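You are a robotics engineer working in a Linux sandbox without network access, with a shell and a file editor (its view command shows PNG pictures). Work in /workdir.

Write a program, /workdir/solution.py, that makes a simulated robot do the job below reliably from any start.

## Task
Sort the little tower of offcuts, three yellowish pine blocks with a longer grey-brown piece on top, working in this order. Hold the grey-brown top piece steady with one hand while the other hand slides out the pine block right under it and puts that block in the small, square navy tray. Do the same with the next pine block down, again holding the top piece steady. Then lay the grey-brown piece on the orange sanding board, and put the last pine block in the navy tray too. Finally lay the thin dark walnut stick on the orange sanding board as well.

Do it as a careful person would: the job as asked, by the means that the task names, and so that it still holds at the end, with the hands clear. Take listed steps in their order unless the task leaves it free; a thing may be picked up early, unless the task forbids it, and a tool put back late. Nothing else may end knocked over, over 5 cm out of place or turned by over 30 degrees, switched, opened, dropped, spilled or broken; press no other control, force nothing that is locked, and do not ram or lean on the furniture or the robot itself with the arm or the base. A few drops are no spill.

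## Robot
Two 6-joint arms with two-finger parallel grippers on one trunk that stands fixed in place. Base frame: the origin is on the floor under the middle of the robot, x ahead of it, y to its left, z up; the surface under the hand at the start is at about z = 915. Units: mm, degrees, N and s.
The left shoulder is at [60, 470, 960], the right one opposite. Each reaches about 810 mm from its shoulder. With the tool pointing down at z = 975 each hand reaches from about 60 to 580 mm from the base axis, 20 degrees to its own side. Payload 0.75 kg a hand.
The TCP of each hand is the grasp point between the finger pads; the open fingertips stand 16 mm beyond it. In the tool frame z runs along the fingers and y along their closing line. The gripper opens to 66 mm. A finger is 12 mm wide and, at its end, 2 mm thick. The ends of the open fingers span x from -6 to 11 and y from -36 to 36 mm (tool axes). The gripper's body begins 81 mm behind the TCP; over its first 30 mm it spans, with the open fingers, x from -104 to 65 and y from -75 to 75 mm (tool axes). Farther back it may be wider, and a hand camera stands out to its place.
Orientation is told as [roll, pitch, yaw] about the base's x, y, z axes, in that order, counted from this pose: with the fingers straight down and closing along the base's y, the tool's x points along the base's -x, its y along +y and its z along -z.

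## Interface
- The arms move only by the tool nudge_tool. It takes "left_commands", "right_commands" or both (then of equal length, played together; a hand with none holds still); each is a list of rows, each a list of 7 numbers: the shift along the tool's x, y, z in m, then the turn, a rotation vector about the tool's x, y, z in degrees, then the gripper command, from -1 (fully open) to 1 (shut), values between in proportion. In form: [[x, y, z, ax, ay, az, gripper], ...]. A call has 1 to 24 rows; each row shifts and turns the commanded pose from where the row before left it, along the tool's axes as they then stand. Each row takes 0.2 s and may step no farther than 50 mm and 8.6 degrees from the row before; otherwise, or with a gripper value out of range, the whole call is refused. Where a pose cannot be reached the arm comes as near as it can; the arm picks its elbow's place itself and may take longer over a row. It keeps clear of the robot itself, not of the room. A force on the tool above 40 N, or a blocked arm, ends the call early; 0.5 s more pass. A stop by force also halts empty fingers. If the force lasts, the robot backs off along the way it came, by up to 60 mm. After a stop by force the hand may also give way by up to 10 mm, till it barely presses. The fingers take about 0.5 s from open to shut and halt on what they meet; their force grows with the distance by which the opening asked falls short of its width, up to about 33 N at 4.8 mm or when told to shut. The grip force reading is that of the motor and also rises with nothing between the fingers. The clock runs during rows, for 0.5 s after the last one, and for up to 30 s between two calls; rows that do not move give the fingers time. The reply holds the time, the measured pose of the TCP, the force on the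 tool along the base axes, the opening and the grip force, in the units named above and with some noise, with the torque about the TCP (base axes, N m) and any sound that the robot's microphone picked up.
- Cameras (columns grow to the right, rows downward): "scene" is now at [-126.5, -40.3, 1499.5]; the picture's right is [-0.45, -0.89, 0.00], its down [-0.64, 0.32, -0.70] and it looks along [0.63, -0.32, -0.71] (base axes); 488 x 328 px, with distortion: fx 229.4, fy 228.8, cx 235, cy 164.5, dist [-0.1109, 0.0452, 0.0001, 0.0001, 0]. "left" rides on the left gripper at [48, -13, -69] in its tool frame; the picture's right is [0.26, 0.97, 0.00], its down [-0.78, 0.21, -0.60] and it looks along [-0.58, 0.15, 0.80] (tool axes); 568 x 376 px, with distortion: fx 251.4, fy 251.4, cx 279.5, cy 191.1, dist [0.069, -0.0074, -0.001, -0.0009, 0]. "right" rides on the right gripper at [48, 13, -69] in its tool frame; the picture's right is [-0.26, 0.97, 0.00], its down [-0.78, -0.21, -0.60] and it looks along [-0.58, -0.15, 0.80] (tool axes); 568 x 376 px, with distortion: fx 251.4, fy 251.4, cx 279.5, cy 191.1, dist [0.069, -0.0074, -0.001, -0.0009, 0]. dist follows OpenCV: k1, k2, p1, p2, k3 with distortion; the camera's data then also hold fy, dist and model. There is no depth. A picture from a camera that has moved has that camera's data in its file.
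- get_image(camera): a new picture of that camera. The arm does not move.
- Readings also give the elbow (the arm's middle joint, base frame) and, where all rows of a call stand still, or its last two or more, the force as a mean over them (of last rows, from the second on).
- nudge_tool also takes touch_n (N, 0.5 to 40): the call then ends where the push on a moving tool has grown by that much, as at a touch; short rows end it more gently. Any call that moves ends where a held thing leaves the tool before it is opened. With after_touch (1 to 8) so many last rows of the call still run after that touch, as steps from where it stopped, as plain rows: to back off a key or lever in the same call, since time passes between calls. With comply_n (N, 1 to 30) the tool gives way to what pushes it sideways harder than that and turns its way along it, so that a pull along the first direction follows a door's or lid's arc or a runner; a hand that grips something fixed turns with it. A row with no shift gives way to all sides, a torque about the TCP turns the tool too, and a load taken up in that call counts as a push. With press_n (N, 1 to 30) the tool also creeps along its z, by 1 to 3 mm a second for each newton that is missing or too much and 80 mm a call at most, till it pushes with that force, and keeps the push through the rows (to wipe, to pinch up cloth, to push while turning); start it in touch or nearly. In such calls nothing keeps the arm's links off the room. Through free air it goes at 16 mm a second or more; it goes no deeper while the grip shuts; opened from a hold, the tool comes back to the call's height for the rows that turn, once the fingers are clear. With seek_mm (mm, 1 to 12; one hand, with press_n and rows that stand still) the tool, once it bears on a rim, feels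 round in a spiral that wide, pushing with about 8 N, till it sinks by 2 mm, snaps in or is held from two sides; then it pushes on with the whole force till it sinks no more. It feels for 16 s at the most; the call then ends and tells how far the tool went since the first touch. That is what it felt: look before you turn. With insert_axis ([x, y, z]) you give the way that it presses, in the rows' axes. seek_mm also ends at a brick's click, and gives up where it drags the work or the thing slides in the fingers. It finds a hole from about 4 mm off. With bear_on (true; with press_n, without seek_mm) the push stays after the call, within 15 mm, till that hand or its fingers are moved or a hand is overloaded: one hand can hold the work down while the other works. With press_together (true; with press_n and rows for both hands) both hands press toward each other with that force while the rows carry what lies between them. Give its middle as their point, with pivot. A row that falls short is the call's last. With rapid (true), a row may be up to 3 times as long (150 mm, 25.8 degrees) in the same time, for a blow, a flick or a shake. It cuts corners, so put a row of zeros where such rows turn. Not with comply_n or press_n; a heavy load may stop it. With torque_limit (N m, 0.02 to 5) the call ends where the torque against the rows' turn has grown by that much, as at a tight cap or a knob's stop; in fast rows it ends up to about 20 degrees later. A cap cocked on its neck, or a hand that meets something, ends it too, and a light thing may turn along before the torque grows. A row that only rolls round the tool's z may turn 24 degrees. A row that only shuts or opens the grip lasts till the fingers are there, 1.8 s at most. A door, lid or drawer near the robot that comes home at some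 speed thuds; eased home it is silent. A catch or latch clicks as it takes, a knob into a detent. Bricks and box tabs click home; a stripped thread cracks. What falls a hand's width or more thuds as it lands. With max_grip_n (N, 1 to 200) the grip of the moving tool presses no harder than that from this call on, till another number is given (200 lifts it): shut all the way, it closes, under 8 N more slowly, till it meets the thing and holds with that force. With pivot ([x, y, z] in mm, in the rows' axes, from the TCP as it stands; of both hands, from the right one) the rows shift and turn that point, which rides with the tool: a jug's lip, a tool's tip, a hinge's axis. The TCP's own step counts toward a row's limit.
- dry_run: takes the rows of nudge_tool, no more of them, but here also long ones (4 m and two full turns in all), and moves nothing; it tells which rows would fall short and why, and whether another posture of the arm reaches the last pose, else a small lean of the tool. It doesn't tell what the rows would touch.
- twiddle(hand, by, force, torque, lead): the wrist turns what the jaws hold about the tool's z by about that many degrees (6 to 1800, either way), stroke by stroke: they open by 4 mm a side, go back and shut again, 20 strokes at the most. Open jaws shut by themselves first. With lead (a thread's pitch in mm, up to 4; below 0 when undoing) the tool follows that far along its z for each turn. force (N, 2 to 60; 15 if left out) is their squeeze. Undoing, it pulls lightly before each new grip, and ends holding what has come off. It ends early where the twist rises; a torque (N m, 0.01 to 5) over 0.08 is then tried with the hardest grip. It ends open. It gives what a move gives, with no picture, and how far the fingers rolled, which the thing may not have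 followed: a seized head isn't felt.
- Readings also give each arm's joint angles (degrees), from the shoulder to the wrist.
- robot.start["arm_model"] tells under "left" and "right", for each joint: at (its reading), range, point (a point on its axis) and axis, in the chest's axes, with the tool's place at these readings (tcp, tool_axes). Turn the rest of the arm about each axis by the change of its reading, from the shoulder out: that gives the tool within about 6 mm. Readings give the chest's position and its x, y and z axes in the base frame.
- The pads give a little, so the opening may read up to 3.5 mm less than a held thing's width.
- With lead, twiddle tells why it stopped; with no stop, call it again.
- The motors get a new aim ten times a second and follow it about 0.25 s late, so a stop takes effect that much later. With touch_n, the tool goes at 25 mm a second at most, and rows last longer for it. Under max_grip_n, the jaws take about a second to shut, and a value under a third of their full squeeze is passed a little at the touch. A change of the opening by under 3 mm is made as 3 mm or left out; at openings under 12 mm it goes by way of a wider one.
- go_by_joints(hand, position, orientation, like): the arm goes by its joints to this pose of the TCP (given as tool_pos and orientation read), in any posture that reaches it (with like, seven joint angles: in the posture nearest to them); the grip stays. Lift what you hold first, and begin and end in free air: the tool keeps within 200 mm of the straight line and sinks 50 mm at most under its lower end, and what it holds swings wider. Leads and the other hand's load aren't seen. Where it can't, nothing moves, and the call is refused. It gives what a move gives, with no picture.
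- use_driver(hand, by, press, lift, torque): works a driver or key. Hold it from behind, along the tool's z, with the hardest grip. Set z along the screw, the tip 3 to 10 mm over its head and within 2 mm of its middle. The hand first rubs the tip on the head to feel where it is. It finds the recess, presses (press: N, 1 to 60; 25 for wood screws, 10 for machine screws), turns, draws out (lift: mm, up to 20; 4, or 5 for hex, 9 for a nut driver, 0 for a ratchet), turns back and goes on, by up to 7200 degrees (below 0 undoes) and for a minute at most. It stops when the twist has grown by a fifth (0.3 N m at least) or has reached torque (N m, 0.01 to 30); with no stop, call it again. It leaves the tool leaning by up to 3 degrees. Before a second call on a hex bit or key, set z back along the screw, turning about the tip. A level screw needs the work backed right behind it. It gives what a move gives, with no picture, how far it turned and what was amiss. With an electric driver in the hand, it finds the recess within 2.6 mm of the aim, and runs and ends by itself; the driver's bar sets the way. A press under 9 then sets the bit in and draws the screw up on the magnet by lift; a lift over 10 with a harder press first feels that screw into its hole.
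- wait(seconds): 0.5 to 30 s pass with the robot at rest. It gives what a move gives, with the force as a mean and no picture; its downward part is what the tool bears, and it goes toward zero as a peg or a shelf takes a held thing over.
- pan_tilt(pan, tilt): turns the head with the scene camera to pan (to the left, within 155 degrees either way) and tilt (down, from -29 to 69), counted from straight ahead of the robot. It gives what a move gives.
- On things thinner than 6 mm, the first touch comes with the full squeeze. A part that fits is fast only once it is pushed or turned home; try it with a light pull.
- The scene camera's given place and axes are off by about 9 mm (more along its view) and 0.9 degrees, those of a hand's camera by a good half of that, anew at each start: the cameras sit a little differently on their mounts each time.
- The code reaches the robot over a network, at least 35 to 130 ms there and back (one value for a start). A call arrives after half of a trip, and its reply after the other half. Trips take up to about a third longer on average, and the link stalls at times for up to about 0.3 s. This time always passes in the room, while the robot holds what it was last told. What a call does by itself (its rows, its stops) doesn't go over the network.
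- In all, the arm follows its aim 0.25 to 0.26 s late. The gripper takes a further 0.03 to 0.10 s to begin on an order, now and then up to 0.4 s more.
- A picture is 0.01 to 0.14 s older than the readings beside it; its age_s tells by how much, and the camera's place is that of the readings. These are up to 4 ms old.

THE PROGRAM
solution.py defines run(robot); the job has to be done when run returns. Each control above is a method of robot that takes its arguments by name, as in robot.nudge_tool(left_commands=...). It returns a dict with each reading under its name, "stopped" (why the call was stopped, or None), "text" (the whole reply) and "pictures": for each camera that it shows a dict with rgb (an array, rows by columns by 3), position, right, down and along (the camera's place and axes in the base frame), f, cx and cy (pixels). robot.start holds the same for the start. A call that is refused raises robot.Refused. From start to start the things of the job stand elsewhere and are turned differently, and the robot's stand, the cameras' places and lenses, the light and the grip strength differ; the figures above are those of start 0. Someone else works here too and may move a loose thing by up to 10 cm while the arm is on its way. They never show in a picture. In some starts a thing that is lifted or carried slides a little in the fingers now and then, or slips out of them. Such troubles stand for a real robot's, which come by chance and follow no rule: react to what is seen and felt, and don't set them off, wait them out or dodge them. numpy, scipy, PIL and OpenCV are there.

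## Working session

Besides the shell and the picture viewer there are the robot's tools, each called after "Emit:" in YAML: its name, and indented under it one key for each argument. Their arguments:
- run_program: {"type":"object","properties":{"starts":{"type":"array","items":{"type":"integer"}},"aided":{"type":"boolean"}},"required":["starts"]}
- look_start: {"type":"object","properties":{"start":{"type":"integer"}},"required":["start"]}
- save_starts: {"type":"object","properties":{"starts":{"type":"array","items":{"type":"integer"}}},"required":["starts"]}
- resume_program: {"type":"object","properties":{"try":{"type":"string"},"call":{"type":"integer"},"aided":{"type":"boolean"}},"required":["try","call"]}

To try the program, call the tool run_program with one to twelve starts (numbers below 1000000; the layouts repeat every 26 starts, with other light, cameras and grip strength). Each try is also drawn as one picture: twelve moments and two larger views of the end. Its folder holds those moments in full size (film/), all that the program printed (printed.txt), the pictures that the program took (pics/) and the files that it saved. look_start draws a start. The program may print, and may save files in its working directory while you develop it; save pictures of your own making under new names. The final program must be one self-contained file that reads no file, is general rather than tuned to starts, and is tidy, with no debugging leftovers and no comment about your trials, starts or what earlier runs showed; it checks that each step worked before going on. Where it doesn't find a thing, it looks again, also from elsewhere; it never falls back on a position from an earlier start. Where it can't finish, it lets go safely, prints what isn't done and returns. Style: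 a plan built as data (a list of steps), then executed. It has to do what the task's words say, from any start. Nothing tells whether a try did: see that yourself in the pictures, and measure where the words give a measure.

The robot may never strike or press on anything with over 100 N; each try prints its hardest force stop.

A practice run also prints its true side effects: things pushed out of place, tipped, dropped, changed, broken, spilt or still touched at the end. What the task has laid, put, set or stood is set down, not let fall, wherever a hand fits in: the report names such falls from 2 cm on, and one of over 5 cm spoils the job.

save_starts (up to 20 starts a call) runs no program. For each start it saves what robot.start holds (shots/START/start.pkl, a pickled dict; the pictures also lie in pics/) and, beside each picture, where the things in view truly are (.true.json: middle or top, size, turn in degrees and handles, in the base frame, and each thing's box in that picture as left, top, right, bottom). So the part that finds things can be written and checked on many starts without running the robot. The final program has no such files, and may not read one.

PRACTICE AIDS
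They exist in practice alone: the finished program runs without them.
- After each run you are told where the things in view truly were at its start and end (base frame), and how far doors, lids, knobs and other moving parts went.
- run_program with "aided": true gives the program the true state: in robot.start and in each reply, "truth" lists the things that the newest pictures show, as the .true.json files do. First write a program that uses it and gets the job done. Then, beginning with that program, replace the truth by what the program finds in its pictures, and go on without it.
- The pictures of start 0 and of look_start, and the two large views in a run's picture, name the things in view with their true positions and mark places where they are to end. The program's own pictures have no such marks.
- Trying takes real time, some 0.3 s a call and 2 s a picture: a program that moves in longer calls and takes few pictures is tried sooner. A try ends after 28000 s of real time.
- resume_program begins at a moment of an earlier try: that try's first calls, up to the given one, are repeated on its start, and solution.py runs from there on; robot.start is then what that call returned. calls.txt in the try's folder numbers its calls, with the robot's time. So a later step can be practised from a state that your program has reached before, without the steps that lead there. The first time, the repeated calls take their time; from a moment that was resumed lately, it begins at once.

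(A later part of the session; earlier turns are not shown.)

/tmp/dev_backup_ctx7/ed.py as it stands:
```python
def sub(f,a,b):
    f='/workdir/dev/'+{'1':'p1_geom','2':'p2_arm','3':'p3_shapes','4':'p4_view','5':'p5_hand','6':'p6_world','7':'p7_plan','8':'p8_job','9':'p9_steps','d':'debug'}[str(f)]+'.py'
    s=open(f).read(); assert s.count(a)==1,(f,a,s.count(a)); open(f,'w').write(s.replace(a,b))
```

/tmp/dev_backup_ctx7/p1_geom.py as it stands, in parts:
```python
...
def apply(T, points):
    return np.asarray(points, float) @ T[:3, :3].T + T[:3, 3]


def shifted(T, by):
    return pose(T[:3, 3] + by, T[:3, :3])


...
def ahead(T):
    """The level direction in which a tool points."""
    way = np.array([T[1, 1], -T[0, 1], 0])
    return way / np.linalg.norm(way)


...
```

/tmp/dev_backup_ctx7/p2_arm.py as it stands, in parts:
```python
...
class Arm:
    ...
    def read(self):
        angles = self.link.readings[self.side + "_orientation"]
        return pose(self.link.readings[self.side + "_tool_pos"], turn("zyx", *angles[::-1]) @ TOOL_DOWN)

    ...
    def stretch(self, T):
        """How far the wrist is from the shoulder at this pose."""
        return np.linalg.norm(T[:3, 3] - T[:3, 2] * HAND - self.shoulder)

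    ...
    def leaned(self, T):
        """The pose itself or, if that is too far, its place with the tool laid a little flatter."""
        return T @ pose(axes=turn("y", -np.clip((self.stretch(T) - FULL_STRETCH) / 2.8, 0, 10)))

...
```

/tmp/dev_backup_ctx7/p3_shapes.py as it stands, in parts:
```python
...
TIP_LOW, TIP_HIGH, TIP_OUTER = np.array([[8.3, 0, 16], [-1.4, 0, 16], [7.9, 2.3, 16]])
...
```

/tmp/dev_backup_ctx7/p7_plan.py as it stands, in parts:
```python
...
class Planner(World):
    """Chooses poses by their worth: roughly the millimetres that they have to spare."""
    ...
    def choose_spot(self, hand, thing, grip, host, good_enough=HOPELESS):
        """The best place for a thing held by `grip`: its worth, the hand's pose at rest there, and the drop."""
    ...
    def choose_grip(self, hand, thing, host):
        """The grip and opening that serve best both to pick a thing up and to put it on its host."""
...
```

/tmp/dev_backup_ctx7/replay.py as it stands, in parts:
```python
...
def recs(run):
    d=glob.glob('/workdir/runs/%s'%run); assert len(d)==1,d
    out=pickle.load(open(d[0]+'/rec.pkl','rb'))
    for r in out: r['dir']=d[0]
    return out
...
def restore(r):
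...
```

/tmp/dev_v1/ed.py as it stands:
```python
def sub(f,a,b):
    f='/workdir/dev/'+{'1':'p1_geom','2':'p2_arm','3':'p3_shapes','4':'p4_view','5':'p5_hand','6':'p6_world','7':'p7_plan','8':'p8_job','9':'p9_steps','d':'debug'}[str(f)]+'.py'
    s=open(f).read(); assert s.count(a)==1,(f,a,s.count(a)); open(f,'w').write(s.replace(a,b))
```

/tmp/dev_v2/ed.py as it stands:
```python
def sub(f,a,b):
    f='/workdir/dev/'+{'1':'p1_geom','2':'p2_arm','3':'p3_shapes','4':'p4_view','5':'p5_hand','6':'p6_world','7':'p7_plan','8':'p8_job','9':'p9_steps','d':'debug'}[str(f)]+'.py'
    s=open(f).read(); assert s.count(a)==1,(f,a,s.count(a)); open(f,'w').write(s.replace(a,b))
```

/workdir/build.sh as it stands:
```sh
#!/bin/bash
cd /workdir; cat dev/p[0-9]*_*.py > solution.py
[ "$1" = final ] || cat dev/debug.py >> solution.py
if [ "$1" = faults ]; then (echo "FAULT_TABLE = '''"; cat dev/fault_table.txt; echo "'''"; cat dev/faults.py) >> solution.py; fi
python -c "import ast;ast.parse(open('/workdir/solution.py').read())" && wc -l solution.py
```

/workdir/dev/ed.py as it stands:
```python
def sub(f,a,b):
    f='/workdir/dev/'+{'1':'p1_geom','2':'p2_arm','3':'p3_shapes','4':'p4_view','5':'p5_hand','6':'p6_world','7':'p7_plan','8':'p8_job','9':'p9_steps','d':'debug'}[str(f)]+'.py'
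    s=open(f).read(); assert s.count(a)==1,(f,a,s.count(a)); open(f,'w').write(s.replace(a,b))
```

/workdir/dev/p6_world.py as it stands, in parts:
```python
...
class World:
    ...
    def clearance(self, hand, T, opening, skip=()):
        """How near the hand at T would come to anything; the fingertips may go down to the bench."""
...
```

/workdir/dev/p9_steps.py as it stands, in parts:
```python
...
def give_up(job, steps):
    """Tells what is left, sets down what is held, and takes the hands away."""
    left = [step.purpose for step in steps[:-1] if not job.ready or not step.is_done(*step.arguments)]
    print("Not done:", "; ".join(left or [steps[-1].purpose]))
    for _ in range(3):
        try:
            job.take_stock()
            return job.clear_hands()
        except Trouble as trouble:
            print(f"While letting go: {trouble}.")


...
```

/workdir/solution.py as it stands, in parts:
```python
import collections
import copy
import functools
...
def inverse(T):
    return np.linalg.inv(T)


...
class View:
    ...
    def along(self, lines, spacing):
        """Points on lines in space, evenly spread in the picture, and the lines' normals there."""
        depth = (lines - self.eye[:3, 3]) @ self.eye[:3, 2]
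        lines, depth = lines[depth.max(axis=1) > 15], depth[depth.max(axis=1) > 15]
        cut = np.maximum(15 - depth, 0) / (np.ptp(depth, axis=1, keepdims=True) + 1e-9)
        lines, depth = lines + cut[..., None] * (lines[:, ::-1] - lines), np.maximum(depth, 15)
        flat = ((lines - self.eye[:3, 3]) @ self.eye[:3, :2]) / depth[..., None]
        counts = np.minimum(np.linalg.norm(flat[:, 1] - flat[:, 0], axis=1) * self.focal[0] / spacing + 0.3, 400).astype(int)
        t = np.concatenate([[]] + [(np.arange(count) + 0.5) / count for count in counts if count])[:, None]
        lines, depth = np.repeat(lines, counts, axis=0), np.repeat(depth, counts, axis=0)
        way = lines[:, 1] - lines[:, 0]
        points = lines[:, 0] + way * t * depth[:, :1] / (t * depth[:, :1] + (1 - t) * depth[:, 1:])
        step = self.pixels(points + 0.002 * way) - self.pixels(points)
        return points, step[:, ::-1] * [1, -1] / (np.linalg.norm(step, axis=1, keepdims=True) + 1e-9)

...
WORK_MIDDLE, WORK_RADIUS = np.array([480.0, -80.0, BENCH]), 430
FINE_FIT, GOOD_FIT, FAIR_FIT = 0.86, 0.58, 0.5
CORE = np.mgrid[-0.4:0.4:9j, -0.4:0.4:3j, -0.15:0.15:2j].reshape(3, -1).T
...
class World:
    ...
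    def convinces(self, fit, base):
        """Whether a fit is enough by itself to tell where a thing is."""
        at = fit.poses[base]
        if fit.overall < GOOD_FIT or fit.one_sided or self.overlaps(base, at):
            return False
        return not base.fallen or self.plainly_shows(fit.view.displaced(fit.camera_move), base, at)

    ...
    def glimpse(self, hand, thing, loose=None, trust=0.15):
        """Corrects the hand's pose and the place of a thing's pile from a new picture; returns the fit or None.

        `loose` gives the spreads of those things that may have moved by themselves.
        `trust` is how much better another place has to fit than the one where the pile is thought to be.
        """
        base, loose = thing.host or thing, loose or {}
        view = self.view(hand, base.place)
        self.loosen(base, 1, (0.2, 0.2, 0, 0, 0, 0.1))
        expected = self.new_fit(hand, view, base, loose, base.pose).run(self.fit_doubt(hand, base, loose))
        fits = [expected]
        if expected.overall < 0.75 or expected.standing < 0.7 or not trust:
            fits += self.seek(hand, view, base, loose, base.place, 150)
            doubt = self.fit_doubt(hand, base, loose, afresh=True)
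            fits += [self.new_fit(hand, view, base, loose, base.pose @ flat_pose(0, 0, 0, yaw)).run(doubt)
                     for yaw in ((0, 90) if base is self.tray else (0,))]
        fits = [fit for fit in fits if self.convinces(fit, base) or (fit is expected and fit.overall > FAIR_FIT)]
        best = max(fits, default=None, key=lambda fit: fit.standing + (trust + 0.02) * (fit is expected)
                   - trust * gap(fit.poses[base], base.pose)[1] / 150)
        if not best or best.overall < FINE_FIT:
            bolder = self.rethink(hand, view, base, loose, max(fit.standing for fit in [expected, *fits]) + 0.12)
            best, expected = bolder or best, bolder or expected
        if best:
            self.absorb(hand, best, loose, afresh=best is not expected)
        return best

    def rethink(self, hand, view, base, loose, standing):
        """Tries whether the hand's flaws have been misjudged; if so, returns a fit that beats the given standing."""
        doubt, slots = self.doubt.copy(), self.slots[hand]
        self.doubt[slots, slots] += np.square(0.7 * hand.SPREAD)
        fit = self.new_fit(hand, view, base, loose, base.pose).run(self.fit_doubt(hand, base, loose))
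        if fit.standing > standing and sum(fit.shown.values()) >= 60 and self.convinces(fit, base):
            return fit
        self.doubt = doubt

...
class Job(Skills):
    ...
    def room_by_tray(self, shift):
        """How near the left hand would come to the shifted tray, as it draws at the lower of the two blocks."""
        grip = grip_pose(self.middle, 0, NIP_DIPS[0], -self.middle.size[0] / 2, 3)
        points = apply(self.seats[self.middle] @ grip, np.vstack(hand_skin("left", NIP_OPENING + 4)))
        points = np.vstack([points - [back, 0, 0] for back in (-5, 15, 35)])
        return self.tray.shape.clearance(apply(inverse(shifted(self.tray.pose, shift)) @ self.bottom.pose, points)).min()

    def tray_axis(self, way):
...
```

```bash
cd /workdir; grep -v '^\S* \S*    held' runs/023_start5/log.txt | cut -c1-180 | awk '/FAKE SLIP/{p=1} p' | grep -v 'survey\|== p\|take_stock\|False' | head -32; cat > /tmp/reach.py <<'EOF'
exec(open('/workdir/dev/replay.py').read())
import time
R=[r for r in recs('023_start5') if r['thing']=='top pine block' and 'near' not in r and r['call']<100]
r=R[-1]
def trial(label,choices,drops):
    oc,osp=Planner.grip_choices,Planner.spots
    Planner.grip_choices=lambda s,t:choices(t)
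    def spots(self,hand,thing,host):
        for c,(at,d) in osp(self,hand,thing,host):
            if d==0:
                for dd in drops: yield c+0.45*dd,(at,dd)
    Planner.spots=spots
    out=[]
    for far in (0,15,30,45,60,80):
        j,h,t,_=restore(r); way=j.tray.place-h.shoulder; way[2]=0; D=np.linalg.norm(way); j.tray.rest=shifted(j.tray.rest,way/D*far)
        t0=time.process_time()
        try:
            g,o=j.choose_grip(h,t,j.tray); w,goal,drop=j.choose_spot(h,t,g,j.tray)
            out.append('%d: w%.0f drop%d dip%.0f al%.0f clr%.1f str%.0f %.0fs'%(D+far,w,drop,np.degrees(np.arcsin(-goal[2,2])),apply(g,TIP_LOW)[0]*np.sign(ahead(g)[0]),j.clearance(h,h.leaned(shifted(goal,(0,0,drop))),39,[t]),h.stretch(shifted(goal,(0,0,drop))),time.process_time()-t0))
        except Trouble: out.append('%d: none %.0fs'%(D+far,time.process_time()-t0))
    print(label,*out,sep='\n   ',flush=True); Planner.grip_choices,Planner.spots=oc,osp
if sys.argv[1]=='0': trial('now',lambda t:((60,65,55,70,50,45),(0,10,20),(3,t.size[2]-8)),(0,5,10,15))
else: trial('more',lambda t:((60,65,55,70,50,45,38),(0,10,20,-12),(3,t.size[2]-8)),(0,5,10,15,25,35))
EOF
export OMP_NUM_THREADS=1; (python /tmp/reach.py 0 > /tmp/o0 2>&1 & python /tmp/reach.py 1 > /tmp/o1 2>&1; wait); cat /tmp/o0 /tmp/o1
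```

```text
[100 223s] #### FAKE SLIP ['slip', 'top', 'lay:lef:nav', 0] [ 653.8  140.4 1011.4]
[102 226s] TROUBLE in lay left navy tray : the top pine block has slipped from the left hand
[103 228s] == note_fall left
[103 228s] == find top pine block
[122 267s]   spot scene top pine block True [666.  152.6 923.4] -14 ['0.89/0.77', '0.90/0.75', '0.85/0.75', '0.86/0.72']
[122 267s]   find top pine block [666.  152.6 923.4] tilt 1 host None fallen True size [100.  30.  18.]
[123 271s]   choose_grip left top pine block navy tray open 43 [660.5 153.9 934.5] h-14.3 d43.8 r0.3
[126 288s]  look l top pine block  n7 q0.56 s0.52 top0.56/43 corr 0.7 0.3 | err top[ 21.2   3.  -19.4] y27.8
[126 288s]   choose_grip left top pine block navy tray open 43 [640.3 141.4 957.7] h-34.1 d36.9 r8.3
[129 313s]  look l top pine block FAILED n7 q0.66 s0.64 top0.66/45 corr 0.4 0.1 | err top[ 21.2   3.  -19.4] y27.8
[129 313s] TROUBLE in pick left top pine block navy tray : the left camera does not show the top pine block where it should be
[130 316s] == find top pine block
[149 354s]   spot scene top pine block True [643.9 140.8 949.4] -21 ['0.86/0.78', '0.89/0.73', '0.84/0.75', '0.85/0.72']
[149 354s]   find top pine block [643.9 140.8 949.4] tilt 9 host None fallen True size [100.  18.  30.]
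[150 358s]   choose_grip left top pine block navy tray open 31 [635.4 144.  972.5] h-21.0 d36.2 r0.1
[153 378s]  look l top pine block  n7 q0.51 s0.41 top0.51/56 corr 1.3 0.4 | err top[24.7  0.9 -7.3] y31.8
[153 378s]   choose_grip left top pine block navy tray open 40 [642.  141.4 975.2] h-30.4 d33.9 r2.8
[158 402s]  look l top pine block  n4 q0.64 s0.58 top0.64/90 corr 12.5 6.2 | err top[26.3 -4.1 -3. ] y26.1
[164 410s]  look l top pine block FAILED n3 q0.08 s0.05 top0.08/70 corr 1.1 0.2 | err top[23.3 -0.1 29. ] y29.1
[164 410s] TROUBLE in close_in left top pine block    : the left camera does not show the top pine block where it should be
[167 416s] == find top pine block
[172 423s]   spot left top pine block True [630.5 146.3 912. ] -57 ['0.98/0.88', '0.97/0.87', '0.97/0.85', '0.89/0.81']
[172 423s]   find top pine block [630.5 146.3 912. ] tilt 3 host None fallen True size [100.  30.  18.]
[173 428s]   choose_grip left top pine block navy tray open 66 [627.3 151.9 929.8] h-57.5 d41.9 r-0.8
[177 464s]  look l top pine block  n1 q0.94 s1.07 top0.94/71 corr 4.3 1.2 | err top[ 5.5 10.8 -9.8] y4.5
[177 464s]   choose_grip left top pine block navy tray open 66 [629.7 153.3 932.1] h-57.5 d42.7 r-1.9
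[183 502s]  look l top pine block  n1 q0.93 s1.04 top0.93/86 corr 1.0 0.4 | err top[ 3.4 11.1 -9.6] y4.3
[188 507s]  look l top pine block  n2 q0.82 s0.78 top0.82/155 corr 0.8 0.2 | err top[ 3.6 11.8 -9.8] y4.4
[188 507s]   close_in left top pine block    off [-0.2 -1.  -0.4] [-0.1 -0.6 -0.3]
[189 509s]   clasp left top pine block w 29.0 hand [628.  152.8 932.5] h-58.0 d43.7 r-1.7
[191 513s] == lay left navy tray
[191 513s]   spot worth -8.8 [661.6  76.9 945.3] h-39.2 d44.5 r0.0 drop 15
now
   726: w-9 drop15 dip45 al0 clr1.6 str597 42s
   741: w-15 drop15 dip45 al0 clr-0.9 str606 44s
   756: none 34s
   771: none 19s
   786: none 11s
   806: none 9s
more
   726: w-8 drop25 dip38 al0 clr4.9 str577 75s
   741: w-9 drop25 dip38 al0 clr4.6 str591 63s
   756: w-12 drop35 dip38 al-12 clr8.3 str598 73s
   771: none 52s
   786: none 35s
   806: none 20s
```

```bash
cd /workdir; cat > /tmp/e4.py <<'EOF'
exec(open('/workdir/dev/ed.py').read())
sub(6,'''        if not best or best.overall < FINE_FIT:
''','''        if not base.fallen and (not best or best.overall < FINE_FIT):
''')
sub(6,'''        if fit.standing > standing and sum(fit.shown.values()) >= 60 and self.convinces(fit, base):
''','''        well_seen = fit.overall > SURE_FIT and sum(fit.shown.values()) >= 60
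        if well_seen and fit.standing > standing and self.convinces(fit, base):
''')
sub(6,'FINE_FIT, GOOD_FIT, FAIR_FIT = 0.86, 0.58, 0.5','FINE_FIT, SURE_FIT, GOOD_FIT, FAIR_FIT = 0.86, 0.75, 0.58, 0.5')
sub(6,'if expected.overall < 0.75 or','if expected.overall < SURE_FIT or')
sub(4,'''        counts = np.minimum(np.linalg.norm(flat[:, 1] - flat[:, 0], axis=1) * self.focal[0] / spacing + 0.3, 400).astype(int)
''','''        lengths = np.linalg.norm(flat[:, 1] - flat[:, 0], axis=1) * self.focal[0]
        counts = np.minimum(lengths / spacing + 0.3, 400).astype(int)
''')
sub(9,'''        return self.tray.shape.clearance(apply(inverse(shifted(self.tray.pose, shift)) @ self.bottom.pose, points)).min()
''','''        points = apply(inverse(shifted(self.tray.pose, shift)) @ self.bottom.pose, points)
        return self.tray.shape.clearance(points).min()
''')
sub(1,'''import collections
''','''"""Sorts a little tower of offcuts into a tray and onto a sanding board, with two arms.

The job is a list of steps (see `plan`), each with a check. The things are found by matching their edges in
the cameras' pictures, and the same matches correct the arms' own readings. After a setback the robot takes
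stock, searches for what it has lost, and goes on with the first step that is not done.
"""

import collections
''')
EOF
python /tmp/e4.py; ./build.sh final; awk 'length>120{print FILENAME": "FNR": "length}' solution.py; python -m pyflakes solution.py 2>&1 | head; python - <<'EOF'
import ast,re,collections
s=open('/workdir/solution.py').read(); t=ast.parse(s)
names=[n.name for n in ast.walk(t) if isinstance(n,(ast.FunctionDef,ast.ClassDef))]
names+=[x.id for n in t.body if isinstance(n,ast.Assign) for tg in n.targets for x in ast.walk(tg) if isinstance(x,ast.Name)]
names+=[n.attr for n in ast.walk(t) if isinstance(n,ast.Attribute) and isinstance(n.ctx,ast.Store)]
print('used once:',[n for n in set(names) if len(re.findall(r'\b%s\b'%n,s))<2])
print(re.findall(r'.*\b(?:open\(|truth|debug|start \d|trial|TODO|pickle)\b.*',s))
EOF
grep -n "print(" solution.py; grep -n "#" solution.py
```

```text
1921 solution.py
python3.13: No module named pyflakes
used once: []
[]
1636:            print(f"The {thing.name} has not turned up elsewhere.")
1638:                print("It is taken to have fallen into the tray.")
1900:    print("Not done:", "; ".join(left or [steps[-1].purpose]))
1906:            print(f"While letting go: {trouble}.")
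1917:            return print("The job is done.")
1919:            print(f"Setback: {trouble}.")
18:# ------------------------------------------------------------------ geometry
19:# Poses are 4 x 4 matrices in the base frame; lengths in mm, angles in degrees.
110:# ---------------------------------------------------------------------- arms
330:# -------------------------------------------------------------------- shapes
464:# A finger in the tool's frame, with y counted outward from half the opening.
472:# The hand's camera as it is meant to sit, and the rails, bracket and wrist behind the fingers.
489:# -------------------------------------------------------------------- vision
491:# Colours as logarithms against the bench's: brightness, red over green and green over blue,
492:# the last two less the warmth that all shade has. Each is given as its middle and its spread;
493:# further pairs are how the thing's sides, ends or shaded parts can look, and count half.
837:# --------------------------------------------------------------------- hands
1029:# ------------------------------------------------------------ what lies where
1301:# ------------------------------------------------- choosing grips and places
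1438:# -------------------------------------------------------------------- skills
1673:# --------------------------------------------------------------------- steps
1860:# ---------------------------------------------------------------------- plan
```

```bash
cd /workdir; python - <<'EOF'
exec(open('/workdir/dev/ed.py').read())
sub(9,'''        except Trouble as trouble:
            print(f"Setback''','''        except (Trouble, np.linalg.LinAlgError) as trouble:
            print(f"Setback''')
EOF
./build.sh; cat > /workdir/dev/sum.sh <<'EOF'
#!/bin/bash
# short digest of debug logs for a run number
for d in /workdir/runs/$1_*; do
  echo "$(basename $d) lowq: $(grep '  look ' $d/log.txt | sed 's/.* q\([0-9.]*\) .*/\1/' | sort -n | head -3 | tr '\n' ' ') maxcorr: $(grep '  look ' $d/log.txt | sed 's/.* corr \([0-9.]*\) .*/\1/' | sort -rn | head -2 | tr '\n' ' ') drops: $(grep 'spot worth' $d/log.txt | sed 's/.*drop //' | sort -rn | head -1) minworth: $(grep 'spot worth' $d/log.txt | sed 's/.*worth \(\S*\).*/\1/' | sort -n | head -1) pushes: $(grep -c push_tray $d/log.txt)"
  grep -E 'TROUBLE|STOP|FAILED|SOUND|Traceback' $d/log.txt | cut -c1-170
done
EOF
chmod +x dev/sum.sh
```

```text
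2060 solution.py
```

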